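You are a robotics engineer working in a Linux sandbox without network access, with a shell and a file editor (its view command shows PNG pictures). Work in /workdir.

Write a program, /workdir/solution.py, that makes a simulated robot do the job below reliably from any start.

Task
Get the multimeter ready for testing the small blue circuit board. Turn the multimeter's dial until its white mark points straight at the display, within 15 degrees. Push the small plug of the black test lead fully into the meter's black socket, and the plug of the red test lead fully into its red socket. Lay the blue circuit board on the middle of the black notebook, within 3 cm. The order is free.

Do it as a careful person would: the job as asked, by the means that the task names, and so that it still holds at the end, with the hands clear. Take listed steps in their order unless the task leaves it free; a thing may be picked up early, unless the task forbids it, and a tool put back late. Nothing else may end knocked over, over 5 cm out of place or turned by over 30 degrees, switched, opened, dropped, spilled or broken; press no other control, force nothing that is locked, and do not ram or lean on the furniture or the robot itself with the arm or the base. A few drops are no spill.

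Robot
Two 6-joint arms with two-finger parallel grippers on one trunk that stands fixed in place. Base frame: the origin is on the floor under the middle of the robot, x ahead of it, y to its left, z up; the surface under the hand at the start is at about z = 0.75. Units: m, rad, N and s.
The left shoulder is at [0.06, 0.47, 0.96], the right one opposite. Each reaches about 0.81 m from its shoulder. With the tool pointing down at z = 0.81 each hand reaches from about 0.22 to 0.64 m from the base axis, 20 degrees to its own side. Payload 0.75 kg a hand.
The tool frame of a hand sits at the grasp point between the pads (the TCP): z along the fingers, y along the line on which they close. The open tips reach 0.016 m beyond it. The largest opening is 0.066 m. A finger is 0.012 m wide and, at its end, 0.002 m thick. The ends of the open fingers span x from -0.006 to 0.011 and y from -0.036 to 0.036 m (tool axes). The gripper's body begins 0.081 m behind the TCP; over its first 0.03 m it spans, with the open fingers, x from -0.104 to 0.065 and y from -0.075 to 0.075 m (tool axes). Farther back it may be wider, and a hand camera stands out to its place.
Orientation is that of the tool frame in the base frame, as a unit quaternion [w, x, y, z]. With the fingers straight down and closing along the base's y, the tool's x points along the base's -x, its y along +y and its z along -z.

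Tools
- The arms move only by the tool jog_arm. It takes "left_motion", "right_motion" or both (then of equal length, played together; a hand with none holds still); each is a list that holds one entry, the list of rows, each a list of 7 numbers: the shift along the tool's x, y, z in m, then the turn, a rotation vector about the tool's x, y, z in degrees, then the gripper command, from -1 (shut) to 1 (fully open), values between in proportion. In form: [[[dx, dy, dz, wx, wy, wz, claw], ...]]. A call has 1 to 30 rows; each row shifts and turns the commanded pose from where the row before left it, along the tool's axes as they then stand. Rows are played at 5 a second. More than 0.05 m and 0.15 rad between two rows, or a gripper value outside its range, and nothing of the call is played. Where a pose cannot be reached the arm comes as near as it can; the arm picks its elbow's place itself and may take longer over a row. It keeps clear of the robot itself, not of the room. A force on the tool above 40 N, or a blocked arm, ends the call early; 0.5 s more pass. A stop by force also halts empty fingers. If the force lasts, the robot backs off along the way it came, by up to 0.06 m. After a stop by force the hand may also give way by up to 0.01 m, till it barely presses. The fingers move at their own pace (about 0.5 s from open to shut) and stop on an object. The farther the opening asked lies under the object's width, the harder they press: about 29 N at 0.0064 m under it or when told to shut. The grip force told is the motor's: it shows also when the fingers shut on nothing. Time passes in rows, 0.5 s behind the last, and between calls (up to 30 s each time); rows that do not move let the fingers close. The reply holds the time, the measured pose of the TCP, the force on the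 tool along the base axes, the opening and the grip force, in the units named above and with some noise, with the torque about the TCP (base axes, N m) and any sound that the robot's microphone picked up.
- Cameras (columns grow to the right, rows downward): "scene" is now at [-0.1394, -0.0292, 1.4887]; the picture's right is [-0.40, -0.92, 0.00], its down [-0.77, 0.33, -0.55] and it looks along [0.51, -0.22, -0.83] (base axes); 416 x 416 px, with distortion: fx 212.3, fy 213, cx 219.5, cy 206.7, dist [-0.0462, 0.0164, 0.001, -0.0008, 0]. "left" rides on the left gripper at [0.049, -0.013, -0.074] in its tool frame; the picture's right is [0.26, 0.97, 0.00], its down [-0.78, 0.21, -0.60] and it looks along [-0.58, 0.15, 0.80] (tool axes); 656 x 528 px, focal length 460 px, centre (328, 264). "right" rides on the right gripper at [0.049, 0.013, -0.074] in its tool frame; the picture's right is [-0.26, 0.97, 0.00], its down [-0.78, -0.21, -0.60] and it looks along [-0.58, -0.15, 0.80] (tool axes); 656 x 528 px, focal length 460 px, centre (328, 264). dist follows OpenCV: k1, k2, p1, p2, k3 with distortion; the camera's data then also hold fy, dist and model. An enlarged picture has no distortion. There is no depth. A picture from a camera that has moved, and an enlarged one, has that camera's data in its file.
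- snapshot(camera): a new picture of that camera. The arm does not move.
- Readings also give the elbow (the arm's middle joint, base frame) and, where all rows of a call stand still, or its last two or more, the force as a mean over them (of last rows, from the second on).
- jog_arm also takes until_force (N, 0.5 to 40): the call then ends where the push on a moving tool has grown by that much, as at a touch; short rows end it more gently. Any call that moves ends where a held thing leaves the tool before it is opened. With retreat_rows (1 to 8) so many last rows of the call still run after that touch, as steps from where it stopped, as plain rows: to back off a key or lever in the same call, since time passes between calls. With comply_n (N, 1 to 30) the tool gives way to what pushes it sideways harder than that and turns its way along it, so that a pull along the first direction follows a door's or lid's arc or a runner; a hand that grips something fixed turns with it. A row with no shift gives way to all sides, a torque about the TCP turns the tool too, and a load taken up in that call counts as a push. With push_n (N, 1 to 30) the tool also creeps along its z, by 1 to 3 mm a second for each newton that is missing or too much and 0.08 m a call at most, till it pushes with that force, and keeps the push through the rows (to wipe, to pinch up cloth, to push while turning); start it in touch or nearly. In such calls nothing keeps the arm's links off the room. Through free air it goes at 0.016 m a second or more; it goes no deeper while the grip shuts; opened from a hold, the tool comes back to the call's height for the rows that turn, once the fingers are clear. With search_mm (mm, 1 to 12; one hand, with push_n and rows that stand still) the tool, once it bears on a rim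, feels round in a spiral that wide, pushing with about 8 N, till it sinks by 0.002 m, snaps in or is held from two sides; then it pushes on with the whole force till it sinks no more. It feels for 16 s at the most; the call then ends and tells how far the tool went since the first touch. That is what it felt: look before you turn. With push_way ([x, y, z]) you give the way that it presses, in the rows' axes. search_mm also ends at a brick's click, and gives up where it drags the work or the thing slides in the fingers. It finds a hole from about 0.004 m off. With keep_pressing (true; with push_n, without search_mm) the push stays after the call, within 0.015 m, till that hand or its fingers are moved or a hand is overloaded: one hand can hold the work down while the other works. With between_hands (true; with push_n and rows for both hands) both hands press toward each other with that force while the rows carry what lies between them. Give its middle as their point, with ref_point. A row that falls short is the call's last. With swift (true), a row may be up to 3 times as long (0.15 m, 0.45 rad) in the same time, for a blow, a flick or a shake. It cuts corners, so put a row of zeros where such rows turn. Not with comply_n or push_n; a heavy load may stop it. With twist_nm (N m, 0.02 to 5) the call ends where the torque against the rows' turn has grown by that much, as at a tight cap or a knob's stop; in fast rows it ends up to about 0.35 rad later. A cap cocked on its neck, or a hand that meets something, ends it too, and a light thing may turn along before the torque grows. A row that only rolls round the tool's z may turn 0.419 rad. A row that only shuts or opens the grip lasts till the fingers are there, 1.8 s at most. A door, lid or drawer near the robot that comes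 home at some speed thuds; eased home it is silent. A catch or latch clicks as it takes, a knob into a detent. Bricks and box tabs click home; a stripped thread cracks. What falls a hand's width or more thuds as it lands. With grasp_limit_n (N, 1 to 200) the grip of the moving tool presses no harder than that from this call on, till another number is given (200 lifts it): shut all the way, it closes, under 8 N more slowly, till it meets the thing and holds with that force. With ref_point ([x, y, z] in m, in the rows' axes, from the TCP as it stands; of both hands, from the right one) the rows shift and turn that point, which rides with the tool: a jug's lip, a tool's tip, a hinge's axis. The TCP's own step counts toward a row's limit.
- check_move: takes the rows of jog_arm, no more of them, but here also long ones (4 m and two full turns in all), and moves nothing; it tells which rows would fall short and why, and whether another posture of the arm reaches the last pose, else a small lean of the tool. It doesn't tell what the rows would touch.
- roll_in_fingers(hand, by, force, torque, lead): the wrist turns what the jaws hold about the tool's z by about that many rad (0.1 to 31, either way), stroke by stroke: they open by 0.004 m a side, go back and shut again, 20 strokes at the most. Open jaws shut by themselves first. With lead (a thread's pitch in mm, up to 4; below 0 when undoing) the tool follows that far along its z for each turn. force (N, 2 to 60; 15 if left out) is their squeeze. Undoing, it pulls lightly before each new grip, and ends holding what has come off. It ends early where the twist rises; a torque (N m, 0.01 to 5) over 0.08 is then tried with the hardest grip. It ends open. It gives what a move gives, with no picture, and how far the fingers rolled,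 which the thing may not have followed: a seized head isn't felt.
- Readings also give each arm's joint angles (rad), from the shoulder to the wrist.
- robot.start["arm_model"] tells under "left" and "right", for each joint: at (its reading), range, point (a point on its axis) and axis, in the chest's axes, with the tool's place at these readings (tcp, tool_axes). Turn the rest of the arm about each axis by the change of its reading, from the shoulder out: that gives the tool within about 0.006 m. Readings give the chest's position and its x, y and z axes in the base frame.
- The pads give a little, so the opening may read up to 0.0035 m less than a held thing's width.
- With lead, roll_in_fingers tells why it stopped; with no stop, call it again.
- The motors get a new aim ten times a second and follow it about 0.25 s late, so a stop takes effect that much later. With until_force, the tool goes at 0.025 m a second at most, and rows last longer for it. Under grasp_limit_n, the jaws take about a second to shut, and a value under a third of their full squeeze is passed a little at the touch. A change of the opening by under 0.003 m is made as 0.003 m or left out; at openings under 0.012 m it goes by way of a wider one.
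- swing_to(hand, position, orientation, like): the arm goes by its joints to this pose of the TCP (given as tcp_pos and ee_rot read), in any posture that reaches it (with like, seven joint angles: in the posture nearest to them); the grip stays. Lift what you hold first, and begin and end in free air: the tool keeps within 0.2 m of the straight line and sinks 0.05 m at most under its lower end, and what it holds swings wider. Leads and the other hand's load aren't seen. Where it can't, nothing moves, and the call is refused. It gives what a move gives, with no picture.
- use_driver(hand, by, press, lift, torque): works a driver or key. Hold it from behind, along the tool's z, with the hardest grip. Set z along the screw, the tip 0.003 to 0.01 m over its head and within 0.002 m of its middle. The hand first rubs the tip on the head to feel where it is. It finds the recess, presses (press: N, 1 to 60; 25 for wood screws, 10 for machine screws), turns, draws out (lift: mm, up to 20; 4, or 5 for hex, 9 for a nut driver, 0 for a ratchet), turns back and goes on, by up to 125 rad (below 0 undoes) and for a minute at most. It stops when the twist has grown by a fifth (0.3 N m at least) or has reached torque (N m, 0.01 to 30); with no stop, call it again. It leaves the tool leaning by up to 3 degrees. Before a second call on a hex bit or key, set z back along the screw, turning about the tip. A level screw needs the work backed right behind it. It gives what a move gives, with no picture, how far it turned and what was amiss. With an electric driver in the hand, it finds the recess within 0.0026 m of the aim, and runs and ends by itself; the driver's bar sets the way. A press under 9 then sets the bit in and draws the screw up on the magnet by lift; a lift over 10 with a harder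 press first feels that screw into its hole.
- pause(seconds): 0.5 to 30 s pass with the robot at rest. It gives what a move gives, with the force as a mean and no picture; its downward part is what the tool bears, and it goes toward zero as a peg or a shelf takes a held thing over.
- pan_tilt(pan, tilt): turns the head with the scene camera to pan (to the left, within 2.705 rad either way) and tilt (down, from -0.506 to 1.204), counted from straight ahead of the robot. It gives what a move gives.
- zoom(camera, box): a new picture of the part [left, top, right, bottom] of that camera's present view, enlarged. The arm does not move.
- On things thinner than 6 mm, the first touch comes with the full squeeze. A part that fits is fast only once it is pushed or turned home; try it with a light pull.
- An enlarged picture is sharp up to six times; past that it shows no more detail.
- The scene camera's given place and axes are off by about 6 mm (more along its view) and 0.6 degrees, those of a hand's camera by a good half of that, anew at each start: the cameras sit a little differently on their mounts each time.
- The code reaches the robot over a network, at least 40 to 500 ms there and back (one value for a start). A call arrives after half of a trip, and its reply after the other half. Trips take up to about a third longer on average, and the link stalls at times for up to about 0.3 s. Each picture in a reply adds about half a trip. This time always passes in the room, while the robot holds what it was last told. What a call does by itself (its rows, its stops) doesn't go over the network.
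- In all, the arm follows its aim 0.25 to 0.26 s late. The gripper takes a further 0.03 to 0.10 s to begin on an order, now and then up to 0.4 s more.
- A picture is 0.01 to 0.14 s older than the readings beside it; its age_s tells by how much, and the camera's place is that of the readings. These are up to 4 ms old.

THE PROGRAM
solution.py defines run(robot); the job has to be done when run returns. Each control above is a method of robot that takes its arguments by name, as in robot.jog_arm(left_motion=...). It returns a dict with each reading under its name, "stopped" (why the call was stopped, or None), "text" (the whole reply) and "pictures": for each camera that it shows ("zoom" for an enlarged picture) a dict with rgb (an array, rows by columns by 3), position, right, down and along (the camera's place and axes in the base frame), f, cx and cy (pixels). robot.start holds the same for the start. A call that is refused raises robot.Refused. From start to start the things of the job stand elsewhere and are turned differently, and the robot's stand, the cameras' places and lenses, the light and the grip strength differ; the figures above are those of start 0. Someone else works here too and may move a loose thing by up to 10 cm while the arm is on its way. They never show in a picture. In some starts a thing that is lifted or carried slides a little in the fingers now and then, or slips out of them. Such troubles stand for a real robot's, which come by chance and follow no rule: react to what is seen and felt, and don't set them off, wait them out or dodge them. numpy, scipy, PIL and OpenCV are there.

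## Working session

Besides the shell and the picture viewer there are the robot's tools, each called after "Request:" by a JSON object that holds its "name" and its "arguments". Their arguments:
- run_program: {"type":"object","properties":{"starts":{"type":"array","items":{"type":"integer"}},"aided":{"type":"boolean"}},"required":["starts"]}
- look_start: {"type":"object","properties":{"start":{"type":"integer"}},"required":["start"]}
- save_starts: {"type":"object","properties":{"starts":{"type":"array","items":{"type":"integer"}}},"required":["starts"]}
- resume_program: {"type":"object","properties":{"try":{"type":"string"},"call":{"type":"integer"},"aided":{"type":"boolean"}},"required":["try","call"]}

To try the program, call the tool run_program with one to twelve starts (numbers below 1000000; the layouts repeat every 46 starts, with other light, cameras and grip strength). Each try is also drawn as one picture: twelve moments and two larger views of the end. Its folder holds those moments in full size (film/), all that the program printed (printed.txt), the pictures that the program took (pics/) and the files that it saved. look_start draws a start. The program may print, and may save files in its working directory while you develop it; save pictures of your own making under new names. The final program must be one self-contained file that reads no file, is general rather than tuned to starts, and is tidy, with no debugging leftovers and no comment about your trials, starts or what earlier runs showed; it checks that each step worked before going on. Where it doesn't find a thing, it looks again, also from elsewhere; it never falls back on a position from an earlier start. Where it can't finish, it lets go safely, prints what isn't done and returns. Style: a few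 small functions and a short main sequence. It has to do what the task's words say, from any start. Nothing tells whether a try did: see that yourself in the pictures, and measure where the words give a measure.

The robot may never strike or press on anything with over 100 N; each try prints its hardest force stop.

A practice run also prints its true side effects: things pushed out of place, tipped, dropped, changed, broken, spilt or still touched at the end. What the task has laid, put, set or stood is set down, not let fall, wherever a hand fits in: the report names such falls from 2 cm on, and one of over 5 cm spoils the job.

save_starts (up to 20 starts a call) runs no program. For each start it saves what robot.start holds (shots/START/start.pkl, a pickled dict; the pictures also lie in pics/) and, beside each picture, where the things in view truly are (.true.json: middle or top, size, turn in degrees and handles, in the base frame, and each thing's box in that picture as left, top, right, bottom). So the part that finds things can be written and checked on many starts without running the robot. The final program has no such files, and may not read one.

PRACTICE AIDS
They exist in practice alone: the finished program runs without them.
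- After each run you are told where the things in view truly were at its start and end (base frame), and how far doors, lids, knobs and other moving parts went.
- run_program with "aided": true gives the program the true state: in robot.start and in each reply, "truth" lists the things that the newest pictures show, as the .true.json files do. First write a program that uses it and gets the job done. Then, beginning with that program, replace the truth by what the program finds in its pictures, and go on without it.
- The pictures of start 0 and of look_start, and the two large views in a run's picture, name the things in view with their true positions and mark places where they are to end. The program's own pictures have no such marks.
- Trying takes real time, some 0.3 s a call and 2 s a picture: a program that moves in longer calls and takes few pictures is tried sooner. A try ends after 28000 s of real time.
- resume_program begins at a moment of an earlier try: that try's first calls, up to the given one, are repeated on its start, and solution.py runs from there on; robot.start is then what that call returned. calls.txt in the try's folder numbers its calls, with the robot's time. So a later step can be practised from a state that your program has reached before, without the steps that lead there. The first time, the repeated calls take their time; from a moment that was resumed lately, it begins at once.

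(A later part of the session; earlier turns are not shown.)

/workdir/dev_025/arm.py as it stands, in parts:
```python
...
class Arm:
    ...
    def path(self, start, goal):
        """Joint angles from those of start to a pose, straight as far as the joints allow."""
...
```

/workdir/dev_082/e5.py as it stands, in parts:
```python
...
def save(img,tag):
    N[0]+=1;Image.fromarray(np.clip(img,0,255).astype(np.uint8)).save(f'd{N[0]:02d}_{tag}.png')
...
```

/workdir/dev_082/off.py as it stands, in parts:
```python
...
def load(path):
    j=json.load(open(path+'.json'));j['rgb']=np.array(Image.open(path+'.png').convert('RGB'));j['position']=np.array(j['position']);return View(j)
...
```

Request:
{"name": "run_program", "arguments": {"starts": [80,81,82,83,84,85,86,87,88,89,90,91]}}

```text
start 80: the program ran to its end; ended at 400 s after 184 calls; force stops 0; side effects: none; picture: runs/084_start80/film.png
truly, at the start (base frame, m): range dial middle [0.334, 0.081, 0.78], turned to 45.0 degrees (shut 0.0, open 270.0); test lead plug middle [0.442, 0.042, 0.757], turned -57.0 degrees; multimeter middle [0.338, 0.081, 0.763], turned -89.0 degrees; salvaged circuit board middle [0.385, -0.03, 0.754], turned 167.0 degrees; notebook middle [0.59, -0.025, 0.756], turned 7.0 degrees; test probe middle [0.342, -0.16, 0.755], turned -90.0 degrees; spare circuit board middle [0.42, -0.14, 0.754], turned -90.0 degrees; test lead middle [0.345, 0.301, 0.752]; test probe middle [0.398, 0.29, 0.755], turned -90.0 degrees; test lead middle [0.282, 0.113, 0.746]; small battery middle [0.511, 0.296, 0.759], turned -87.0 degrees; small battery middle [0.529, 0.238, 0.759], turned -78.0 degrees; ruler middle [0.476, -0.26, 0.751], turned -90.0 degrees; glass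 fuse middle [0.542, -0.203, 0.757], turned -98.0 degrees; small battery middle [0.545, 0.295, 0.759], turned -91.0 degrees; case screw middle [0.552, 0.157, 0.756], turned 50.0 degrees
truly, at the end (base frame, m): range dial middle [0.332, 0.082, 0.78], turned to 135.0 degrees (shut 0.0, open 270.0); test lead plug middle [0.284, 0.071, 0.784], turned -89.0 degrees; multimeter middle [0.336, 0.082, 0.763], turned -87.0 degrees; test lead plug middle [0.304, 0.066, 0.784], turned -179.0 degrees; salvaged circuit board middle [0.589, -0.022, 0.767], turned 131.0 degrees; notebook middle [0.59, -0.025, 0.756], turned 7.0 degrees; steel parts dish middle [0.35, -0.38, 0.771], turned -90.0 degrees; test lead middle [0.351, 0.288, 0.757]; test probe middle [0.398, 0.29, 0.755], turned -90.0 degrees; test probe middle [0.342, -0.16, 0.755], turned -90.0 degrees; test lead middle [0.266, 0.117, 0.748]; ruler middle [0.476, -0.26, 0.751], turned -90.0 degrees; spare circuit board middle [0.42, -0.14, 0.754], turned -90.0 degrees; small battery middle [0.511, 0.296, 0.759], turned -87.0 degrees; power resistor middle [0.536, -0.308, 0.758], turned -84.0 degrees; small battery middle [0.529, 0.238, 0.759], turned -78.0 degrees
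truly, parts that move: range dial turns from 0 (shut) to 270 (open) degrees: 45 at the start, 44 to 135 on the way, 135 at the end
All done.

start 81: the program ran to its end; ended at 438 s after 225 calls; force stops 0; side effects: none; picture: runs/084_start81/film.png
truly, at the start (base frame, m): range dial middle [0.334, 0.027, 0.78], turned to 45.0 degrees (shut 0.0, open 270.0); test lead plug middle [0.46, -0.079, 0.757], turned 163.0 degrees; multimeter middle [0.335, 0.031, 0.763], turned -12.0 degrees; salvaged circuit board middle [0.438, -0.02, 0.754], turned -23.0 degrees; notebook middle [0.607, -0.109, 0.756], turned -85.0 degrees; test lead middle [0.421, -0.111, 0.757]; spare circuit board middle [0.42, -0.19, 0.754], turned -90.0 degrees; test probe middle [0.342, -0.21, 0.755], turned -90.0 degrees; glass fuse middle [0.542, -0.253, 0.757], turned -98.0 degrees; test lead middle [0.325, 0.17, 0.752]; ruler middle [0.476, -0.31, 0.751], turned -90.0 degrees; blown fuse middle [0.582, -0.254, 0.757], turned -88.0 degrees; test probe middle [0.402, 0.24, 0.755], turned -90.0 degrees; glass fuse middle [0.622, -0.255, 0.757], turned -78.0 degrees; parts tray middle [0.585, -0.32, 0.758], turned -92.0 degrees; small battery middle [0.529, 0.188, 0.759], turned -78.0 degrees
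truly, at the end (base frame, m): range dial middle [0.331, 0.028, 0.78], turned to 135.0 degrees (shut 0.0, open 270.0); test lead plug middle [0.335, -0.028, 0.784], turned 82.0 degrees; multimeter middle [0.332, 0.032, 0.763], turned -11.0 degrees; test lead plug middle [0.335, -0.003, 0.784], turned -56.0 degrees; salvaged circuit board middle [0.598, -0.11, 0.767], turned -58.0 degrees; notebook middle [0.607, -0.109, 0.756], turned -85.0 degrees; steel parts dish middle [0.35, -0.43, 0.771], turned -90.0 degrees; test probe middle [0.342, -0.21, 0.755], turned -90.0 degrees; test lead middle [0.327, 0.176, 0.755]; test probe middle [0.402, 0.24, 0.755], turned -90.0 degrees; spare circuit board middle [0.42, -0.19, 0.754], turned -90.0 degrees; ruler middle [0.476, -0.31, 0.751], turned -90.0 degrees; test lead middle [0.379, -0.096, 0.758]; small battery middle [0.511, 0.246, 0.759], turned -87.0 degrees; power resistor middle [0.536, -0.358, 0.758], turned -84.0 degrees; glass fuse middle [0.542, -0.253, 0.757], turned -98.0 degrees
truly, parts that move: range dial turns from 0 (shut) to 270 (open) degrees: 45 at the start, 44.9 to 135.2 on the way, 135 at the end
All done.

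start 82: the program ran to its end; ended at 358 s after 198 calls; force stops 0; side effects: none; picture: runs/084_start82/film.png
truly, at the start (base frame, m): range dial middle [0.422, 0.127, 0.78], turned to 45.0 degrees (shut 0.0, open 270.0); multimeter middle [0.426, 0.126, 0.763], turned -106.0 degrees; test lead plug middle [0.377, 0.041, 0.757], turned 116.0 degrees; salvaged circuit board middle [0.445, 0.013, 0.754], turned -177.0 degrees; notebook middle [0.619, -0.054, 0.756], turned -86.0 degrees; test probe middle [0.34, -0.16, 0.756], turned -90.0 degrees; spare circuit board middle [0.42, -0.14, 0.754], turned -90.0 degrees; test lead middle [0.379, 0.188, 0.756]; test probe middle [0.401, 0.29, 0.756], turned -89.0 degrees; ruler middle [0.476, -0.26, 0.751], turned -90.0 degrees; glass fuse middle [0.542, -0.203, 0.757], turned -98.0 degrees; small battery middle [0.529, 0.238, 0.759], turned -78.0 degrees; case screw middle [0.552, 0.157, 0.756], turned 50.0 degrees; test lead middle [0.226, -0.006, 0.685]; case screw middle [0.566, 0.147, 0.756], turned -50.0 degrees; small battery middle [0.511, 0.296, 0.759], turned -87.0 degrees
truly, at the end (base frame, m): range dial middle [0.427, 0.128, 0.78], turned to 134.9 degrees (shut 0.0, open 270.0); test lead plug middle [0.371, 0.129, 0.784], turned -15.0 degrees; multimeter middle [0.43, 0.127, 0.763], turned -106.0 degrees; test lead plug middle [0.393, 0.119, 0.784], turned 118.0 degrees; salvaged circuit board middle [0.605, -0.066, 0.767], turned 125.0 degrees; notebook middle [0.619, -0.054, 0.756], turned -86.0 degrees; steel parts dish middle [0.35, -0.38, 0.771], turned -90.0 degrees; test probe middle [0.401, 0.29, 0.756], turned -89.0 degrees; test lead middle [0.379, 0.207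, 0.758]; test probe middle [0.34, -0.16, 0.756], turned -90.0 degrees; ruler middle [0.476, -0.26, 0.751], turned -90.0 degrees; spare circuit board middle [0.42, -0.14, 0.754], turned -90.0 degrees; small battery middle [0.511, 0.296, 0.759], turned -87.0 degrees; small battery middle [0.529, 0.238, 0.759], turned -78.0 degrees; power resistor middle [0.536, -0.308, 0.758], turned -84.0 degrees; small battery middle [0.545, 0.295, 0.759], turned -91.0 degrees
truly, parts that move: range dial turns from 0 (shut) to 270 (open) degrees: 45 at the start, 44 to 134.9 on the way, 134.9 at the end
All done.

start 83: the program ran to its end; ended at 532 s after 256 calls; force stops 0; side effects: none; picture: runs/084_start83/film.png
truly, at the start (base frame, m): range dial middle [0.415, 0.073, 0.78], turned to 45.0 degrees (shut 0.0, open 270.0); multimeter middle [0.411, 0.072, 0.763], turned 111.0 degrees; salvaged circuit board middle [0.461, -0.101, 0.754], turned 24.0 degrees; notebook middle [0.636, -0.071, 0.756], turned -7.0 degrees; test probe middle [0.391, -0.21, 0.756], turned -90.0 degrees; spare circuit board middle [0.47, -0.19, 0.754], turned -90.0 degrees; test lead middle [0.343, 0.188, 0.744]; test probe middle [0.448, 0.24, 0.755], turned -90.0 degrees; ruler middle [0.526, -0.31, 0.751], turned -90.0 degrees; steel parts dish middle [0.4, -0.43, 0.771], turned -90.0 degrees; glass fuse middle [0.592, -0.253, 0.757], turned -98.0 degrees; small battery middle [0.579, 0.188, 0.759], turned -78.0 degrees; test lead middle [0.268, -0.076, 0.679]; small battery middle [0.561, 0.246, 0.759], turned -87.0 degrees; power resistor middle [0.586, -0.358, 0.758], turned -84.0 degrees; blown fuse middle [0.632, -0.254, 0.757], turned -88.0 degrees
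truly, at the end (base frame, m): range dial middle [0.413, 0.075, 0.78], turned to 135.0 degrees (shut 0.0, open 270.0); test lead plug middle [0.45, 0.111, 0.784], turned -69.0 degrees; multimeter middle [0.409, 0.073, 0.763], turned 112.0 degrees; test lead plug middle [0.434, 0.098, 0.784], turned 21.0 degrees; salvaged circuit board middle [0.628, -0.076, 0.767], turned 34.0 degrees; notebook middle [0.636, -0.071, 0.756], turned -7.0 degrees; test lead middle [0.372, 0.188, 0.757]; steel parts dish middle [0.4, -0.43, 0.771], turned -90.0 degrees; test probe middle [0.387, -0.21, 0.755], turned -86.0 degrees; test probe middle [0.448, 0.24, 0.755], turned -90.0 degrees; spare circuit board middle [0.47, -0.19, 0.754], turned -90.0 degrees; ruler middle [0.526, -0.31, 0.751], turned -90.0 degrees; test lead middle [0.297, 0.029, 0.727]; small battery middle [0.561, 0.246, 0.759], turned -87.0 degrees; power resistor middle [0.586, -0.358, 0.758], turned -84.0 degrees; glass fuse middle [0.592, -0.253, 0.757], turned -98.0 degrees
truly, parts that move: range dial turns from 0 (shut) to 270 (open) degrees: 45 at the start, 45 to 135.7 on the way, 135 at the end
Trouble: the blue board is not where it was seen.
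Trouble: the left arm was stopped: stopped in row 5 (left hand): the held thing left the tool; the commanded pose is now the measured one.
All done.

start 84: the program ran to its end; ended at 413 s after 193 calls; force stops 0; side effects: none; picture: runs/084_start84/film.png
truly, at the start (base frame, m): range dial middle [0.366, -0.039, 0.78], turned to 45.0 degrees (shut 0.0, open 270.0); multimeter middle [0.362, -0.038, 0.763], turned 78.0 degrees; salvaged circuit board middle [0.454, -0.165, 0.754], turned 53.0 degrees; notebook middle [0.626, -0.141, 0.756], turned -98.0 degrees; ruler middle [0.476, -0.36, 0.751], turned -90.0 degrees; power resistor middle [0.536, -0.408, 0.758], turned -84.0 degrees; glass fuse middle [0.542, -0.302, 0.757], turned -98.0 degrees; spare circuit board middle [0.42, -0.24, 0.754], turned -90.0 degrees; steel parts dish middle [0.35, -0.48, 0.771], turned -90.0 degrees; test probe middle [0.342, -0.26, 0.755], turned -90.0 degrees; power resistor middle [0.58, -0.41, 0.758], turned -89.0 degrees; parts tray middle [0.585, -0.37, 0.758], turned -92.0 degrees; blown fuse middle [0.582, -0.304, 0.757], turned -88.0 degrees; power resistor middle [0.624, -0.411, 0.758], turned -94.0 degrees; glass fuse middle [0.622, -0.305, 0.757], turned -78.0 degrees; precision screwdriver middle [0.573, -0.521, 0.756], turned -6.0 degrees
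truly, at the end (base frame, m): range dial middle [0.362, -0.041, 0.78], turned to 135.0 degrees (shut 0.0, open 270.0); test lead plug middle [0.411, -0.041, 0.784], turned 80.0 degrees; multimeter middle [0.358, -0.04, 0.763], turned 80.0 degrees; test lead plug middle [0.392, -0.033, 0.784], turned 5.0 degrees; salvaged circuit board middle [0.623, -0.142, 0.767], turned 30.0 degrees; notebook middle [0.626, -0.141, 0.756], turned -98.0 degrees; test probe middle [0.342, -0.26, 0.755], turned -90.0 degrees; steel parts dish middle [0.35, -0.48, 0.771], turned -90.0 degrees; spare circuit board middle [0.42, -0.24, 0.754], turned -90.0 degrees; test probe middle [0.398, 0.19, 0.755], turned -90.0 degrees; test lead middle [0.335, 0.134, 0.757]; ruler middle [0.476, -0.36, 0.751], turned -90.0 degrees; test lead middle [0.272, -0.039, 0.75]; small battery middle [0.511, 0.196, 0.759], turned -87.0 degrees; glass fuse middle [0.542, -0.302, 0.757], turned -98.0 degrees; power resistor middle [0.536, -0.408, 0.758], turned -84.0 degrees
truly, parts that move: range dial turns from 0 (shut) to 270 (open) degrees: 45 at the start, 45 to 135 on the way, 135 at the end
All done.

start 85: the program ran to its end; ended at 421 s after 234 calls; force stops 0; side effects: none; picture: runs/084_start85/film.png
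truly, at the start (base frame, m): range dial middle [0.425, -0.019, 0.78], turned to 45.0 degrees (shut 0.0, open 270.0); multimeter middle [0.424, -0.023, 0.763], turned 170.0 degrees; salvaged circuit board middle [0.415, -0.167, 0.754], turned -24.0 degrees; notebook middle [0.643, -0.141, 0.756], turned -93.0 degrees; test probe middle [0.398, 0.19, 0.755], turned -90.0 degrees; test probe middle [0.342, -0.26, 0.755], turned -89.0 degrees; test lead middle [0.337, 0.23, 0.753]; spare circuit board middle [0.42, -0.24, 0.754], turned -90.0 degrees; small battery middle [0.529, 0.138, 0.759], turned -78.0 degrees; small battery middle [0.511, 0.196, 0.759], turned -87.0 degrees; case screw middle [0.552, 0.057, 0.756], turned 50.0 degrees; small battery middle [0.545, 0.195, 0.759], turned -91.0 degrees; ruler middle [0.476, -0.36, 0.751], turned -90.0 degrees; case screw middle [0.566, 0.047, 0.756], turned -50.0 degrees; small battery middle [0.574, 0.139, 0.759], turned -98.0 degrees; battery tray middle [0.56, 0.17, 0.758], turned -88.0 degrees
truly, at the end (base frame, m): range dial middle [0.415, -0.021, 0.78], turned to 135.0 degrees (shut 0.0, open 270.0); test lead plug middle [0.409, 0.034, 0.784], turned -98.0 degrees; multimeter middle [0.415, -0.025, 0.763], turned 172.0 degrees; test lead plug middle [0.4, 0.015, 0.784], turned -9.0 degrees; salvaged circuit board middle [0.639, -0.14, 0.767], turned -61.0 degrees; notebook middle [0.643, -0.141, 0.756], turned -93.0 degrees; test probe middle [0.342, -0.26, 0.755], turned -89.0 degrees; test lead middle [0.377, 0.191, 0.755]; steel parts dish middle [0.35, -0.48, 0.771], turned -90.0 degrees; spare circuit board middle [0.42, -0.24, 0.754], turned -90.0 degrees; test probe middle [0.398, 0.19,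 0.755], turned -90.0 degrees; ruler middle [0.476, -0.36, 0.751], turned -90.0 degrees; small battery middle [0.511, 0.196, 0.759], turned -87.0 degrees; glass fuse middle [0.542, -0.303, 0.757], turned -98.0 degrees; power resistor middle [0.536, -0.408, 0.758], turned -84.0 degrees; test lead middle [0.253, -0.034, 0.722]
truly, parts that move: range dial turns from 0 (shut) to 270 (open) degrees: 45 at the start, 44.1 to 135.8 on the way, 135 at the end
Trouble: the blue board is not where it was seen.
All done.

start 86: the program ran to its end; ended at 396 s after 194 calls; force stops 0; side effects: none; picture: runs/084_start86/film.png
truly, at the start (base frame, m): range dial middle [0.319, 0.066, 0.78], turned to 45.0 degrees (shut 0.0, open 270.0); multimeter middle [0.323, 0.068, 0.763], turned -63.0 degrees; test lead plug middle [0.318, 0.211, 0.757], turned 96.0 degrees; salvaged circuit board middle [0.326, -0.044, 0.754], turned -7.0 degrees; notebook middle [0.615, -0.094, 0.756], turned -2.0 degrees; spare circuit board middle [0.37, -0.19, 0.754], turned -90.0 degrees; test probe middle [0.291, -0.21, 0.756], turned -90.0 degrees; glass fuse middle [0.492, -0.252, 0.757], turned -98.0 degrees; test probe middle [0.353, 0.24, 0.756], turned -89.0 degrees; test lead middle [0.309, 0.258, 0.753]; ruler middle [0.426, -0.31, 0.751], turned -90.0 degrees; blown fuse middle [0.532, -0.254, 0.757], turned -88.0 degrees; small battery middle [0.461, 0.246, 0.759], turned -87.0 degrees; small battery middle [0.479, 0.188, 0.759], turned -78.0 degrees; case screw middle [0.516, 0.097, 0.756], turned -50.0 degrees; case screw middle [0.502, 0.108, 0.756], turned 50.0 degrees
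truly, at the end (base frame, m): range dial middle [0.314, 0.067, 0.78], turned to 135.0 degrees (shut 0.0, open 270.0); test lead plug middle [0.271, 0.032, 0.784], turned 9.0 degrees; multimeter middle [0.318, 0.069, 0.763], turned -64.0 degrees; test lead plug middle [0.295, 0.041, 0.784], turned -161.0 degrees; salvaged circuit board middle [0.613, -0.092, 0.767], turned -54.0 degrees; notebook middle [0.614, -0.095, 0.756], turned -2.0 degrees; steel parts dish middle [0.3, -0.43, 0.771], turned -90.0 degrees; test probe middle [0.353, 0.24, 0.755], turned -89.0 degrees; test lead middle [0.298, 0.178, 0.766]; test probe middle [0.291, -0.21, 0.756], turned -89.0 degrees; spare circuit board middle [0.37, -0.19, 0.754], turned -90.0 degrees; ruler middle [0.426, -0.31, 0.751], turned -90.0 degrees; small battery middle [0.461, 0.246, 0.759], turned -87.0 degrees; power resistor middle [0.486, -0.358, 0.758], turned -84.0 degrees; glass fuse middle [0.492, -0.252, 0.757], turned -98.0 degrees; small battery middle [0.495, 0.245, 0.759], turned -91.0 degrees
truly, parts that move: range dial turns from 0 (shut) to 270 (open) degrees: 45 at the start, 44.9 to 135 on the way, 135 at the end
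All done.

start 87: the program ran to its end; ended at 480 s after 209 calls; force stops 0; side effects: none; picture: runs/084_start87/film.png
truly, at the start (base frame, m): range dial middle [0.432, -0.003, 0.78], turned to 45.0 degrees (shut 0.0, open 270.0); multimeter middle [0.432, 0.001, 0.763], turned -6.0 degrees; salvaged circuit board middle [0.452, -0.149, 0.754], turned 127.0 degrees; notebook middle [0.629, -0.119, 0.756], turned -70.0 degrees; test lead middle [0.349, 0.14, 0.752]; ruler middle [0.476, -0.36, 0.751], turned -90.0 degrees; test probe middle [0.402, 0.19, 0.755], turned -90.0 degrees; glass fuse middle [0.542, -0.303, 0.757], turned -98.0 degrees; power resistor middle [0.536, -0.408, 0.758], turned -84.0 degrees; spare circuit board middle [0.42, -0.24, 0.754], turned -90.0 degrees; test probe middle [0.342, -0.26, 0.755], turned -89.0 degrees; blown fuse middle [0.582, -0.304, 0.757], turned -88.0 degrees; power resistor middle [0.58, -0.41, 0.758], turned -89.0 degrees; parts tray middle [0.585, -0.37, 0.758], turned -92.0 degrees; steel parts dish middle [0.35, -0.48, 0.771], turned -90.0 degrees; small battery middle [0.529, 0.138, 0.759], turned -78.0 degrees
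truly, at the end (base frame, m): range dial middle [0.429, -0.005, 0.78], turned to 135.0 degrees (shut 0.0, open 270.0); test lead plug middle [0.437, -0.06, 0.784], turned 79.0 degrees; multimeter middle [0.43, -0.001, 0.763], turned -6.0 degrees; test lead plug middle [0.434, -0.039, 0.784], turned -11.0 degrees; salvaged circuit board middle [0.625, -0.119, 0.767], turned 121.0 degrees; notebook middle [0.629, -0.119, 0.756], turned -70.0 degrees; test probe middle [0.343, -0.258, 0.755], turned -88.0 degrees; steel parts dish middle [0.35, -0.48, 0.771], turned -90.0 degrees; spare circuit board middle [0.42, -0.24, 0.754], turned -90.0 degrees; test probe middle [0.402, 0.19, 0.755], turned -90.0 degrees; test lead middle [0.361, 0.139, 0.754]; ruler middle [0.476, -0.36, 0.751], turned -90.0 degrees; test lead middle [0.352, -0.076, 0.762]; small battery middle [0.511, 0.196, 0.759], turned -87.0 degrees; glass fuse middle [0.542, -0.303, 0.757], turned -98.0 degrees; power resistor middle [0.536, -0.408, 0.758], turned -84.0 degrees
truly, parts that move: range dial turns from 0 (shut) to 270 (open) degrees: 45 at the start, 44.9 to 135 on the way, 135 at the end
All done.

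start 88: the program ran to its end; ended at 411 s after 197 calls; force stops 0; side effects: none; picture: runs/084_start88/film.png
truly, at the start (base frame, m): range dial middle [0.357, 0.091, 0.78], turned to 45.0 degrees (shut 0.0, open 270.0); multimeter middle [0.357, 0.095, 0.763], turned 7.0 degrees; salvaged circuit board middle [0.377, -0.046, 0.754], turned -80.0 degrees; notebook middle [0.571, -0.079, 0.756], turned -100.0 degrees; test lead middle [0.29, 0.158, 0.752]; test probe middle [0.352, 0.24, 0.755], turned -90.0 degrees; small battery middle [0.479, 0.188, 0.759], turned -78.0 degrees; small battery middle [0.461, 0.246, 0.759], turned -87.0 degrees; test probe middle [0.291, -0.21, 0.756], turned -90.0 degrees; case screw middle [0.502, 0.107, 0.756], turned 50.0 degrees; spare circuit board middle [0.37, -0.19, 0.754], turned -90.0 degrees; small battery middle [0.495, 0.245, 0.759], turned -91.0 degrees; small battery middle [0.524, 0.189, 0.759], turned -98.0 degrees; case screw middle [0.516, 0.097, 0.756], turned -50.0 degrees; battery tray middle [0.51, 0.22, 0.758], turned -88.0 degrees; case screw middle [0.529, 0.106, 0.756], turned 5.0 degrees
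truly, at the end (base frame, m): range dial middle [0.357, 0.092, 0.78], turned to 135.0 degrees (shut 0.0, open 270.0); test lead plug middle [0.378, 0.041, 0.784], turned 98.0 degrees; multimeter middle [0.357, 0.096, 0.763], turned 7.0 degrees; test lead plug middle [0.37, 0.06, 0.784], turned 7.0 degrees; salvaged circuit board middle [0.574, -0.076, 0.767], turned -53.0 degrees; notebook middle [0.571, -0.079, 0.756], turned -100.0 degrees; steel parts dish middle [0.3, -0.43, 0.771], turned -90.0 degrees; test probe middle [0.352, 0.24, 0.755], turned -90.0 degrees; test probe middle [0.29, -0.21, 0.756], turned -90.0 degrees; test lead middle [0.3, 0.183, 0.756]; spare circuit board middle [0.37, -0.19, 0.754], turned -90.0 degrees; ruler middle [0.426, -0.31, 0.751], turned -90.0 degrees; small battery middle [0.461, 0.246, 0.759], turned -87.0 degrees; power resistor middle [0.486, -0.358, 0.758], turned -84.0 degrees; small battery middle [0.495, 0.245, 0.759], turned -91.0 degrees; glass fuse middle [0.492, -0.253, 0.757], turned -98.0 degrees
truly, parts that move: range dial turns from 0 (shut) to 270 (open) degrees: 45 at the start, 45 to 135.1 on the way, 135 at the end
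All done.

start 89: the program ran to its end; ended at 328 s after 196 calls; force stops 0; side effects: none; picture: runs/084_start89/film.png
truly, at the start (base frame, m): range dial middle [0.436, 0.092, 0.78], turned to 45.0 degrees (shut 0.0, open 270.0); multimeter middle [0.44, 0.093, 0.763], turned -78.0 degrees; test lead plug middle [0.367, 0.218, 0.757], turned 51.0 degrees; salvaged circuit board middle [0.386, -0.066, 0.754], turned -95.0 degrees; notebook middle [0.643, -0.114, 0.756], turned 89.0 degrees; test probe middle [0.341, -0.21, 0.756], turned -90.0 degrees; test probe middle [0.403, 0.24, 0.756], turned -89.0 degrees; test lead middle [0.341, 0.275, 0.752]; spare circuit board middle [0.42, -0.19, 0.754], turned -90.0 degrees; small battery middle [0.529, 0.188, 0.759], turned -78.0 degrees; small battery middle [0.511, 0.246, 0.759], turned -87.0 degrees; case screw middle [0.552, 0.107, 0.756], turned 50.0 degrees; small battery middle [0.545, 0.245, 0.759], turned -91.0 degrees; case screw middle [0.566, 0.097, 0.756], turned -50.0 degrees; battery tray middle [0.56, 0.22, 0.758], turned -88.0 degrees; small battery middle [0.574, 0.189, 0.759], turned -98.0 degrees
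truly, at the end (base frame, m): range dial middle [0.436, 0.093, 0.78], turned to 135.0 degrees (shut 0.0, open 270.0); test lead plug middle [0.388, 0.065, 0.784], turned 40.0 degrees; multimeter middle [0.44, 0.094, 0.763], turned -78.0 degrees; test lead plug middle [0.411, 0.075, 0.784], turned -152.0 degrees; salvaged circuit board middle [0.638, -0.112, 0.767], turned -148.0 degrees; notebook middle [0.643, -0.114, 0.756], turned 89.0 degrees; test lead middle [0.363, 0.263, 0.756]; steel parts dish middle [0.35, -0.43, 0.771], turned -90.0 degrees; test probe middle [0.342, -0.21, 0.755], turned -89.0 degrees; test probe middle [0.403, 0.24, 0.756], turned -89.0 degrees; spare circuit board middle [0.42, -0.19, 0.754], turned -90.0 degrees; ruler middle [0.476, -0.31, 0.751], turned -90.0 degrees; small battery middle [0.511, 0.246, 0.759], turned -87.0 degrees; power resistor middle [0.536, -0.358, 0.758], turned -84.0 degrees; glass fuse middle [0.542, -0.253, 0.757], turned -98.0 degrees; small battery middle [0.545, 0.245, 0.759], turned -91.0 degrees
truly, parts that move: range dial turns from 0 (shut) to 270 (open) degrees: 45 at the start, 44.4 to 135 on the way, 135 at the end
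All done.

start 90: the program ran to its end; ended at 455 s after 204 calls; force stops 0; side effects: none; picture: runs/084_start90/film.png
truly, at the start (base frame, m): range dial middle [0.42, -0.037, 0.78], turned to 45.0 degrees (shut 0.0, open 270.0); multimeter middle [0.421, -0.041, 0.763], turned -168.0 degrees; salvaged circuit board middle [0.395, -0.294, 0.754], turned -13.0 degrees; notebook middle [0.613, -0.099, 0.756], turned 82.0 degrees; test lead middle [0.253, 0.017, 0.746]; test lead middle [0.352, 0.195, 0.752]; test probe middle [0.398, 0.19, 0.755], turned -90.0 degrees; small battery middle [0.529, 0.138, 0.759], turned -78.0 degrees; case screw middle [0.552, 0.057, 0.756], turned 50.0 degrees; test probe middle [0.342, -0.26, 0.755], turned -90.0 degrees; small battery middle [0.511, 0.196, 0.759], turned -87.0 degrees; case screw middle [0.566, 0.047, 0.756], turned -50.0 degrees; spare circuit board middle [0.42, -0.24, 0.754], turned -90.0 degrees; screw tray middle [0.575, 0.05, 0.756], turned -94.0 degrees; case screw middle [0.579, 0.056, 0.756], turned 5.0 degrees; small battery middle [0.545, 0.195, 0.759], turned -91.0 degrees
truly, at the end (base frame, m): range dial middle [0.419, -0.038, 0.78], turned to 135.0 degrees (shut 0.0, open 270.0); test lead plug middle [0.397, 0.013, 0.784], turned -88.0 degrees; multimeter middle [0.42, -0.042, 0.763], turned -170.0 degrees; test lead plug middle [0.394, -0.008, 0.784], turned 10.0 degrees; salvaged circuit board middle [0.608, -0.102, 0.767], turned 35.0 degrees; notebook middle [0.613, -0.099, 0.756], turned 82.0 degrees; test probe middle [0.339, -0.241, 0.755], turned -93.0 degrees; test lead middle [0.359, 0.192, 0.756]; steel parts dish middle [0.35, -0.48, 0.771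], turned -90.0 degrees; spare circuit board middle [0.42, -0.24, 0.754], turned -90.0 degrees; test probe middle [0.398, 0.19, 0.755], turned -90.0 degrees; ruler middle [0.476, -0.36, 0.751], turned -90.0 degrees; small battery middle [0.511, 0.196, 0.759], turned -87.0 degrees; glass fuse middle [0.542, -0.303, 0.757], turned -98.0 degrees; test lead middle [0.291, 0.022, 0.752]; small battery middle [0.545, 0.195, 0.759], turned -91.0 degrees
truly, parts that move: range dial turns from 0 (shut) to 270 (open) degrees: 45 at the start, 45 to 135.2 on the way, 135 at the end
All done.

start 91: the program ran to its end; ended at 404 s after 202 calls; force stops 0; side effects: none; picture: runs/084_start91/film.png
truly, at the start (base frame, m): range dial middle [0.29, -0.043, 0.78], turned to 45.0 degrees (shut 0.0, open 270.0); multimeter middle [0.291, -0.039, 0.763], turned -18.0 degrees; test lead plug middle [0.388, 0.088, 0.757], turned -109.0 degrees; salvaged circuit board middle [0.403, -0.14, 0.754], turned -4.0 degrees; notebook middle [0.627, -0.113, 0.756], turned 6.0 degrees; test probe middle [0.34, -0.26, 0.756], turned -89.0 degrees; test probe middle [0.4, 0.19, 0.756], turned -90.0 degrees; spare circuit board middle [0.42, -0.24, 0.754], turned -90.0 degrees; test lead middle [0.416, 0.243, 0.754]; small battery middle [0.529, 0.138, 0.759], turned -78.0 degrees; small battery middle [0.511, 0.196, 0.759], turned -87.0 degrees; case screw middle [0.552, 0.057, 0.756], turned 50.0 degrees; ruler middle [0.476, -0.36, 0.751], turned -90.0 degrees; case screw middle [0.566, 0.047, 0.756], turned -50.0 degrees; small battery middle [0.545, 0.195, 0.759], turned -91.0 degrees; small battery middle [0.574, 0.139, 0.759], turned -98.0 degrees
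truly, at the end (base frame, m): range dial middle [0.378, -0.04, 0.78], turned to 135.0 degrees (shut 0.0, open 270.0); test lead plug middle [0.374, -0.095, 0.784], turned 73.0 degrees; multimeter middle [0.379, -0.036, 0.763], turned -18.0 degrees; test lead plug middle [0.381, -0.071, 0.784], turned -94.0 degrees; salvaged circuit board middle [0.629, -0.108, 0.767], turned -58.0 degrees; notebook middle [0.627, -0.113, 0.756], turned 6.0 degrees; test probe middle [0.34, -0.26, 0.756], turned -89.0 degrees; steel parts dish middle [0.35, -0.48, 0.771], turned -90.0 degrees; spare circuit board middle [0.42, -0.24, 0.754], turned -90.0 degrees; test lead middle [0.404, 0.203, 0.759]; test probe middle [0.398, 0.19, 0.755], turned -91.0 degrees; test lead middle [0.239, -0.157, 0.708]; ruler middle [0.476, -0.36, 0.751], turned -90.0 degrees; small battery middle [0.511, 0.196, 0.759], turned -87.0 degrees; glass fuse middle [0.542, -0.303, 0.757], turned -98.0 degrees; power resistor middle [0.536, -0.408, 0.758], turned -84.0 degrees
truly, parts that move: range dial turns from 0 (shut) to 270 (open) degrees: 45 at the start, 44.5 to 135 on the way, 135 at the end
All done.
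```

```bash
cd /workdir; ls runs/084_start91 runs/084_start91/film; ls runs/084_start91/pics | wc -l; python3 - <<'E'
import glob,os
from PIL import Image,ImageDraw
W=420
M=Image.new('RGB',(4*W,3*W))
for i,s in enumerate(range(80,92)):
    d=f'runs/084_start{s}/pics/'
    import json
    zs=sorted(glob.glob(d+'*_zoom.png'),key=lambda p:int(os.path.basename(p).split('_')[0]))
    # last zoom taken by a hand camera
    for p in reversed(zs):
        j=json.load(open(p[:-4]+'.json'))
        if j['position'][2]<1.2: 
            im=Image.open(p).convert('RGB');im.thumbnail((W,W));ImageDraw.Draw(im).text((5,5),f'{s} {os.path.basename(p)}',fill=(255,255,0));M.paste(im,(i%4*W,i//4*W));break
M.save('pics/m.png')
E
```

```text
runs/084_start91:
calls.txt
film
film.png
pics
printed.txt
solution.py

runs/084_start91/film:
00_0s.png
01_25s.png
02_50s.png
03_75s.png
04_101s.png
05_123s.png
06_156s.png
07_188s.png
08_232s.png
09_293s.png
10_369s.png
11_404s.png
156
```

View /workdir/pics/m.png

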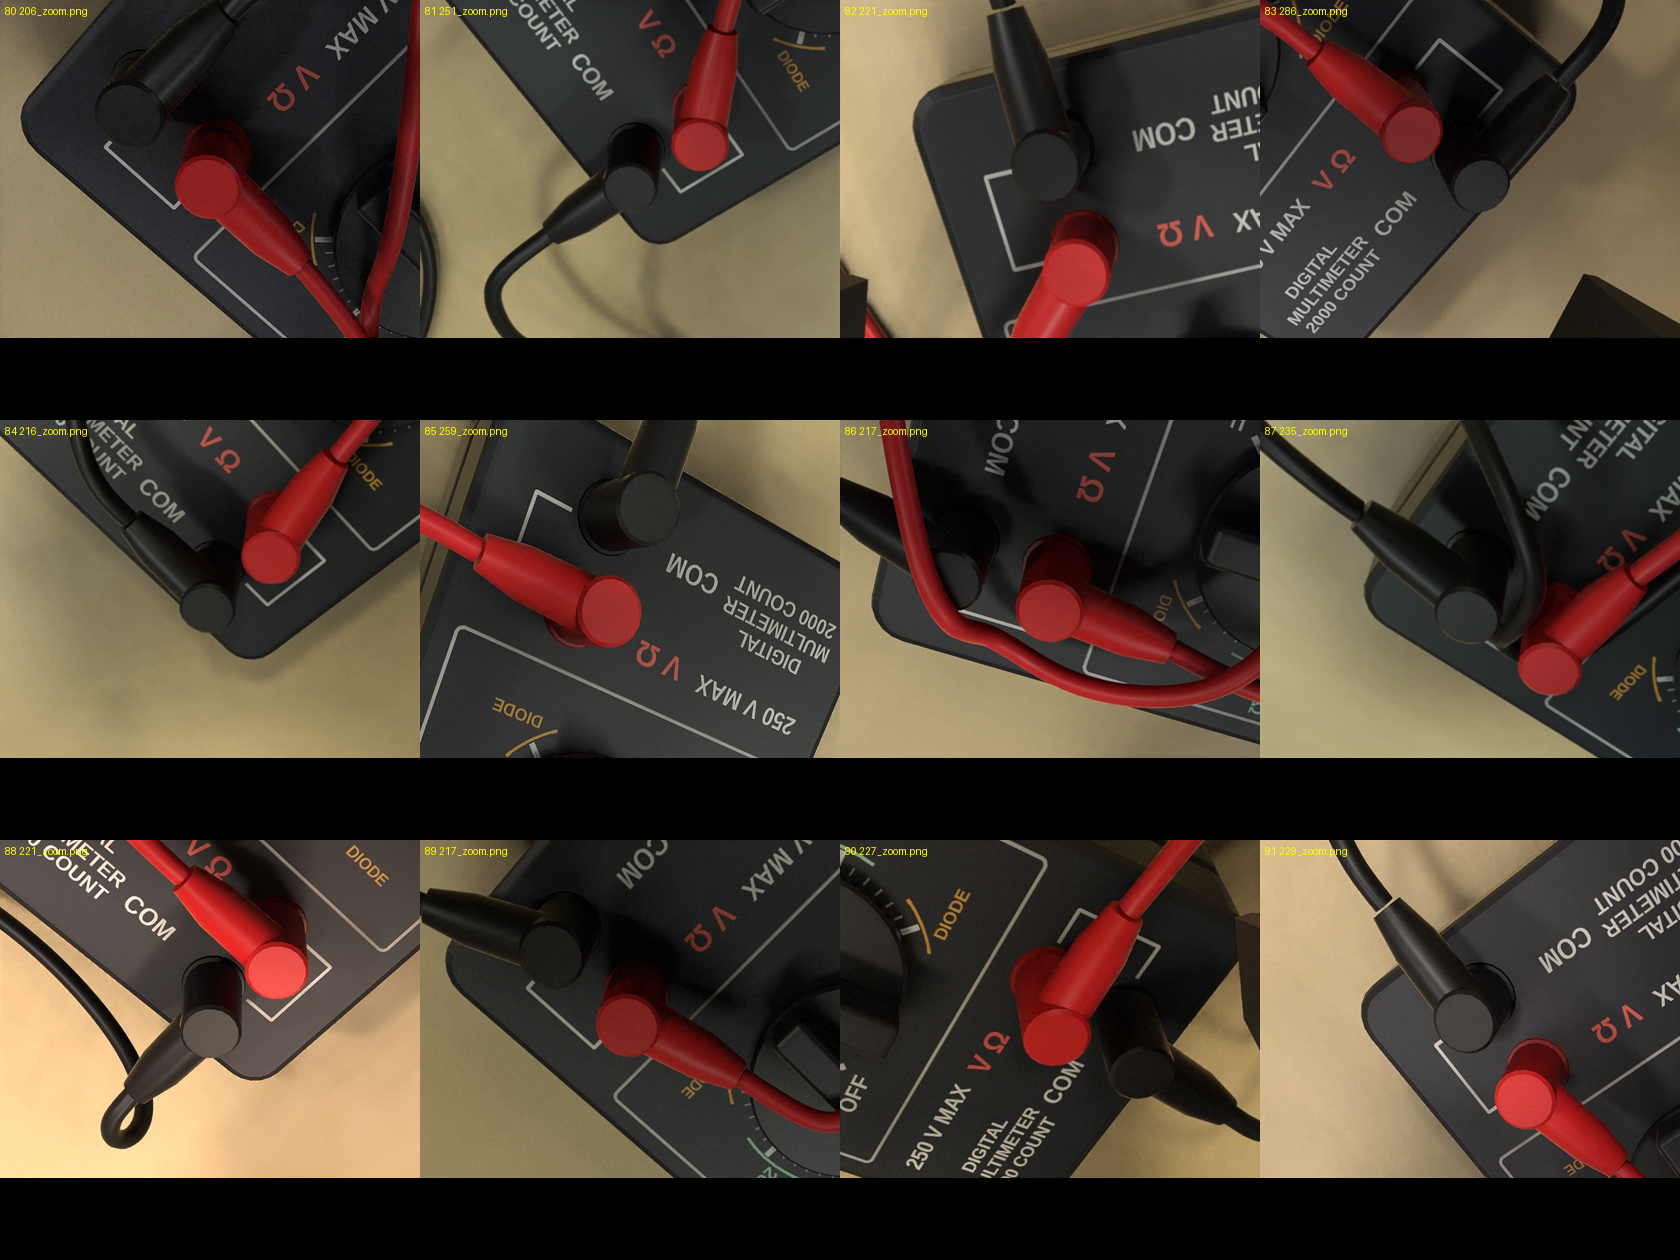

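View /workdir/runs/084_start91/film.png

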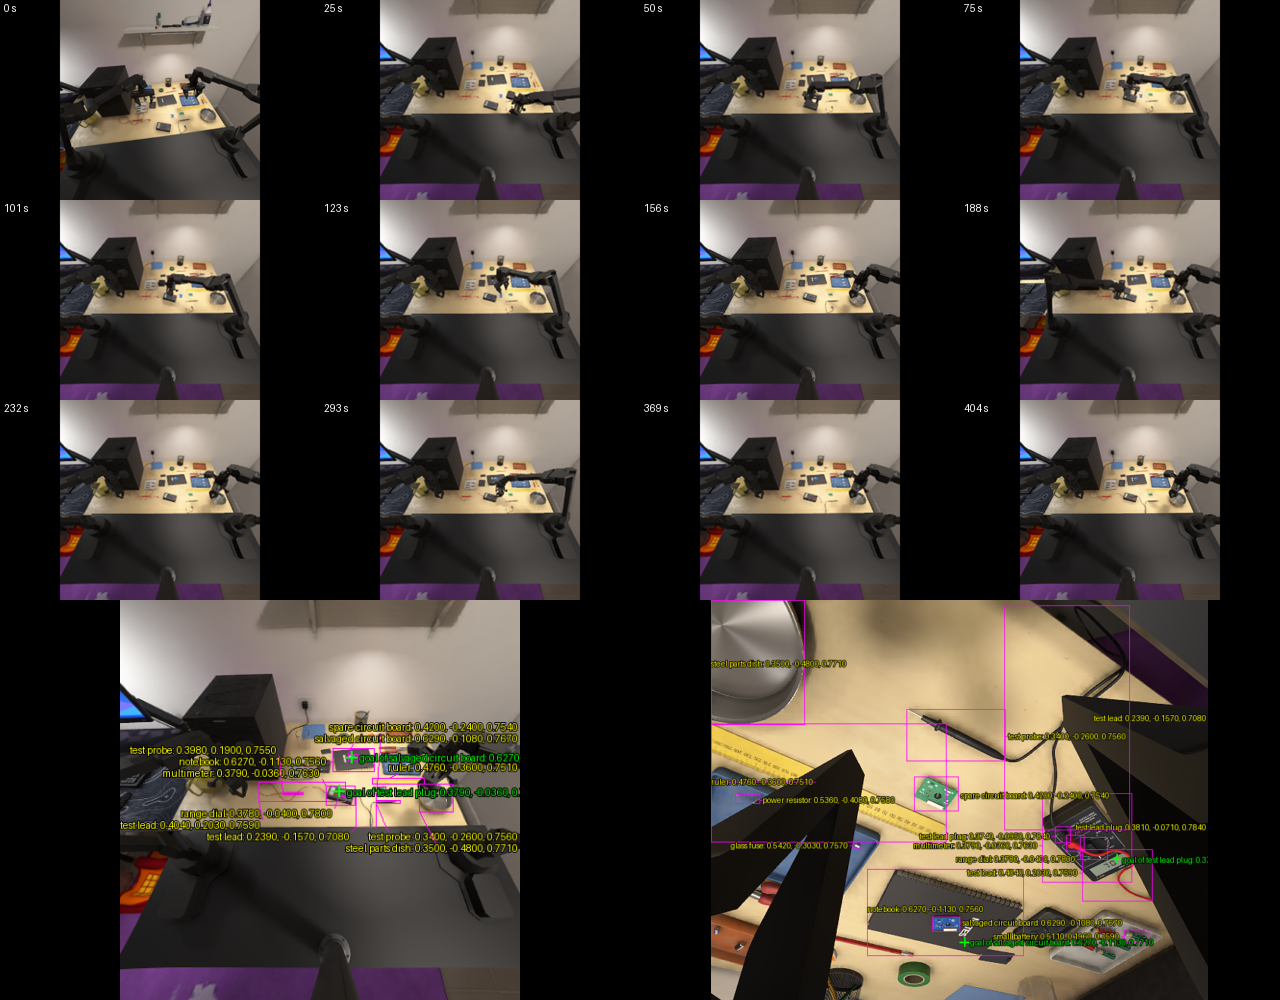

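```bash
cd /workdir && sed -n 1,40p runs/084_start91/calls.txt | tr '\n' ';'; echo; ls runs/084_start91/pics | grep png | head -22 | tr '\n' ' '; echo; cat runs/084_start83/calls.txt | awk '{printf "%s %s %s;", $1,$2,$4}' | cut -c1-6000; echo; ls runs/084_start83/pics | grep png | tr '\n' ' '
```

```text
1 4.8 s jog_arm;2 7.9 s jog_arm;3 9.3 s pan_tilt;4 9.5 s snapshot;5 10.0 s zoom;6 10.5 s zoom;7 11.0 s zoom;8 13.3 s jog_arm;9 18.6 s jog_arm;10 18.8 s snapshot;11 24.6 s jog_arm;12 24.8 s snapshot;13 29.8 s jog_arm;14 30.1 s snapshot;15 37.3 s jog_arm;16 38.6 s jog_arm;17 38.9 s snapshot;18 44.5 s jog_arm;19 44.7 s snapshot;20 49.5 s jog_arm;21 49.8 s snapshot;22 51.7 s jog_arm;23 53.7 s jog_arm;24 55.2 s jog_arm;25 56.8 s jog_arm;26 58.4 s jog_arm;27 60.0 s jog_arm;28 61.7 s jog_arm;29 63.7 s jog_arm;30 65.5 s jog_arm;31 70.0 s jog_arm;32 70.3 s snapshot;33 75.4 s jog_arm;34 75.6 s snapshot;35 77.5 s jog_arm;36 79.4 s jog_arm;37 81.0 s jog_arm;38 82.6 s jog_arm;39 84.2 s jog_arm;40 85.8 s jog_arm;
000_left.png 000_right.png 000_scene.png 005_scene.png 006_zoom.png 007_zoom.png 008_zoom.png 012_right.png 015_right.png 018_right.png 022_right.png 025_right.png 028_right.png 042_right.png 045_right.png 066_right.png 070_scene.png 071_zoom.png 072_zoom.png 073_zoom.png 076_right.png 078_right.png 
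1 4.0 jog_arm;2 7.4 jog_arm;3 8.8 pan_tilt;4 9.1 snapshot;5 9.7 zoom;6 10.2 zoom;7 10.7 zoom;8 13.2 jog_arm;9 18.1 jog_arm;10 18.5 snapshot;11 23.5 jog_arm;12 23.7 snapshot;13 30.9 jog_arm;14 32.3 jog_arm;15 32.6 snapshot;16 37.4 jog_arm;17 37.7 snapshot;18 43.1 jog_arm;19 43.4 snapshot;20 46.2 jog_arm;21 46.5 snapshot;22 48.5 jog_arm;23 50.8 jog_arm;24 52.4 jog_arm;25 54.0 jog_arm;26 60.0 jog_arm;27 61.3 jog_arm;28 63.7 jog_arm;29 65.5 jog_arm;30 67.5 jog_arm;31 69.2 jog_arm;32 72.2 jog_arm;33 72.5 snapshot;34 78.1 jog_arm;35 79.5 pan_tilt;36 79.8 snapshot;37 80.3 zoom;38 80.9 zoom;39 81.5 zoom;40 83.2 jog_arm;41 88.9 jog_arm;42 89.2 snapshot;43 96.3 jog_arm;44 97.7 jog_arm;45 98.0 snapshot;46 102.9 jog_arm;47 103.2 snapshot;48 106.6 jog_arm;49 106.9 snapshot;50 110.4 jog_arm;51 110.8 snapshot;52 113.9 jog_arm;53 114.2 snapshot;54 119.2 jog_arm;55 120.5 pan_tilt;56 120.8 snapshot;57 121.4 zoom;58 122.0 zoom;59 122.5 zoom;60 125.0 pan_tilt;61 125.2 snapshot;62 125.8 zoom;63 126.3 zoom;64 126.8 zoom;65 132.1 jog_arm;66 132.5 snapshot;67 135.1 jog_arm;68 135.4 snapshot;69 137.2 jog_arm;70 139.4 jog_arm;71 141.0 jog_arm;72 142.8 jog_arm;73 144.5 jog_arm;74 146.7 jog_arm;75 150.3 jog_arm;76 152.7 jog_arm;77 154.3 jog_arm;78 156.0 jog_arm;79 157.5 jog_arm;80 159.4 jog_arm;81 161.4 jog_arm;82 163.0 jog_arm;83 168.6 jog_arm;84 169.9 pan_tilt;85 170.2 snapshot;86 170.7 zoom;87 171.3 zoom;88 171.8 zoom;89 173.6 pan_tilt;90 173.8 snapshot;91 174.4 zoom;92 174.9 zoom;93 175.4 zoom;94 180.9 jog_arm;95 181.2 zoom;96 189.1 jog_arm;97 190.5 pan_tilt;98 190.9 snapshot;99 191.4 zoom;100 192.0 zoom;101 192.5 zoom;102 197.7 jog_arm;103 198.0 zoom;104 205.5 jog_arm;105 205.8 zoom;106 214.8 jog_arm;107 219.4 jog_arm;108 221.0 jog_arm;109 221.3 zoom;110 225.7 jog_arm;111 227.4 jog_arm;112 227.7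 zoom;113 231.6 jog_arm;114 233.2 jog_arm;115 235.4 jog_arm;116 235.7 zoom;117 241.4 jog_arm;118 241.7 zoom;119 243.2 snapshot;120 245.3 jog_arm;121 247.2 jog_arm;122 247.5 zoom;123 249.2 snapshot;124 251.0 jog_arm;125 251.3 zoom;126 252.9 snapshot;127 254.8 jog_arm;128 256.4 jog_arm;129 258.0 jog_arm;130 259.6 jog_arm;131 261.2 jog_arm;132 262.4 jog_arm;133 263.6 jog_arm;134 264.9 jog_arm;135 266.5 jog_arm;136 268.1 jog_arm;137 269.5 jog_arm;138 271.3 jog_arm;139 273.3 jog_arm;140 275.1 jog_arm;141 278.6 jog_arm;142 278.9 snapshot;143 279.5 zoom;144 284.6 jog_arm;145 289.3 jog_arm;146 289.6 zoom;147 297.9 jog_arm;148 299.5 jog_arm;149 299.9 zoom;150 303.8 jog_arm;151 305.5 jog_arm;152 305.8 zoom;153 309.9 jog_arm;154 311.7 jog_arm;155 313.3 jog_arm;156 315.3 jog_arm;157 315.5 zoom;158 322.6 jog_arm;159 324.6 jog_arm;160 326.2 jog_arm;161 327.8 jog_arm;162 329.6 jog_arm;163 331.7 jog_arm;164 333.5 jog_arm;165 339.3 jog_arm;166 344.4 jog_arm;167 344.8 zoom;168 351.8 jog_arm;169 353.4 jog_arm;170 353.7 zoom;171 357.7 jog_arm;172 359.3 jog_arm;173 359.7 zoom;174 363.9 jog_arm;175 365.6 jog_arm;176 367.8 jog_arm;177 368.1 zoom;178 372.0 jog_arm;179 374.7 jog_arm;180 376.5 jog_arm;181 378.5 jog_arm;182 380.4 jog_arm;183 384.2 jog_arm;184 385.6 pan_tilt;185 385.9 snapshot;186 386.5 zoom;187 387.0 zoom;188 387.5 zoom;189 393.6 jog_arm;190 393.9 snapshot;191 394.5 zoom;192 419.4 jog_arm;193 419.7 zoom;194 427.8 jog_arm;195 429.5 jog_arm;196 429.8 zoom;197 433.6 jog_arm;198 435.2 jog_arm;199 436.9 jog_arm;200 437.2 zoom;201 440.9 jog_arm;202 442.5 jog_arm;203 444.1 jog_arm;204 446.3 jog_arm;205 446.7 zoom;206 451.7 jog_arm;207 452.1 zoom;208 453.8 snapshot;209 455.9 jog_arm;210 457.8 jog_arm;211 458.1 zoom;212 459.7 snapshot;213 461.6 jog_arm;214 463.3 jog_arm;215 463.6 zoom;216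 465.2 snapshot;217 467.2 jog_arm;218 468.8 jog_arm;219 470.0 jog_arm;220 471.2 jog_arm;221 472.4 jog_arm;222 473.6 jog_arm;223 474.8 jog_arm;224 476.0 jog_arm;225 477.6 jog_arm;226 479.2 jog_arm;227 480.8 jog_arm;228 482.7 jog_arm;229 484.7 jog_arm;230 486.5 jog_arm;231 490.4 jog_arm;232 490.7 snapshot;233 491.3 zoom;234 496.4 jog_arm;235 497.8 pan_tilt;236 498.1 snapshot;237 498.6 zoom;238 499.1 zoom;239 499.7 zoom;240 505.2 jog_arm;241 505.4 snapshot;242 507.9 jog_arm;243 508.2 snapshot;244 508.8 zoom;245 511.2 jog_arm;246 511.4 snapshot;247 512.0 zoom;248 518.1 jog_arm;249 519.4 pan_tilt;250 519.7 snapshot;251 520.2 zoom;252 520.7 zoom;253 521.2 zoom;254 526.7 jog_arm;255 527.0 snapshot;256 532.1 jog_arm;

000_left.png 000_right.png 000_scene.png 005_scene.png 006_zoom.png 007_zoom.png 008_zoom.png 012_left.png 015_left.png 019_left.png 022_left.png 025_left.png 027_left.png 044_left.png 048_scene.png 049_zoom.png 050_zoom.png 051_zoom.png 055_right.png 059_right.png 062_right.png 064_right.png 067_right.png 069_right.png 073_scene.png 074_zoom.png 075_zoom.png 076_zoom.png 078_scene.png 079_zoom.png 080_zoom.png 081_zoom.png 084_right.png 086_right.png 107_scene.png 108_zoom.png 109_zoom.png 110_zoom.png 112_scene.png 113_zoom.png 114_zoom.png 115_zoom.png 117_zoom.png 121_scene.png 122_zoom.png 123_zoom.png 124_zoom.png 126_zoom.png 129_zoom.png 134_zoom.png 137_zoom.png 142_zoom.png 144_zoom.png 145_left.png 149_zoom.png 150_left.png 152_zoom.png 153_left.png 171_left.png 172_zoom.png 176_zoom.png 179_zoom.png 183_zoom.png 188_zoom.png 200_zoom.png 203_zoom.png 206_zoom.png 211_zoom.png 220_scene.png 221_zoom.png 222_zoom.png 223_zoom.png 225_left.png 226_zoom.png 229_zoom.png 232_zoom.png 236_zoom.png 242_zoom.png 244_zoom.png 245_left.png 248_zoom.png 249_left.png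 252_zoom.png 253_left.png 270_left.png 271_zoom.png 275_scene.png 276_zoom.png 277_zoom.png 278_zoom.png 280_left.png 282_left.png 283_zoom.png 285_left.png 286_zoom.png 289_scene.png 290_zoom.png 291_zoom.png 292_zoom.png 294_left.png 
```

```bash
cd /workdir && python3 - <<'E'
import json
from PIL import Image,ImageDraw
W=400;H=330
L=[('91',n) for n in '012_right 015_right 018_right 022_right'.split()]+[('83',n) for n in '176_zoom 179_zoom 183_zoom 188_zoom 200_zoom 203_zoom 206_zoom 211_zoom 221_zoom 225_left 226_zoom 229_zoom'.split()]
M=Image.new('RGB',(4*W,4*H))
for i,(s,n) in enumerate(L):
    p=f'runs/084_start{s}/pics/{n}'
    j=json.load(open(p+'.json'))
    im=Image.open(p+'.png').convert('RGB');im.thumbnail((W,H));ImageDraw.Draw(im).text((5,5),f'{s} {n} cam {[round(x,3) for x in j["position"]]}',fill=(255,255,0));M.paste(im,(i%4*W,i//4*H))
M.save('pics/m.png')
E
```

```text
(no output)
```

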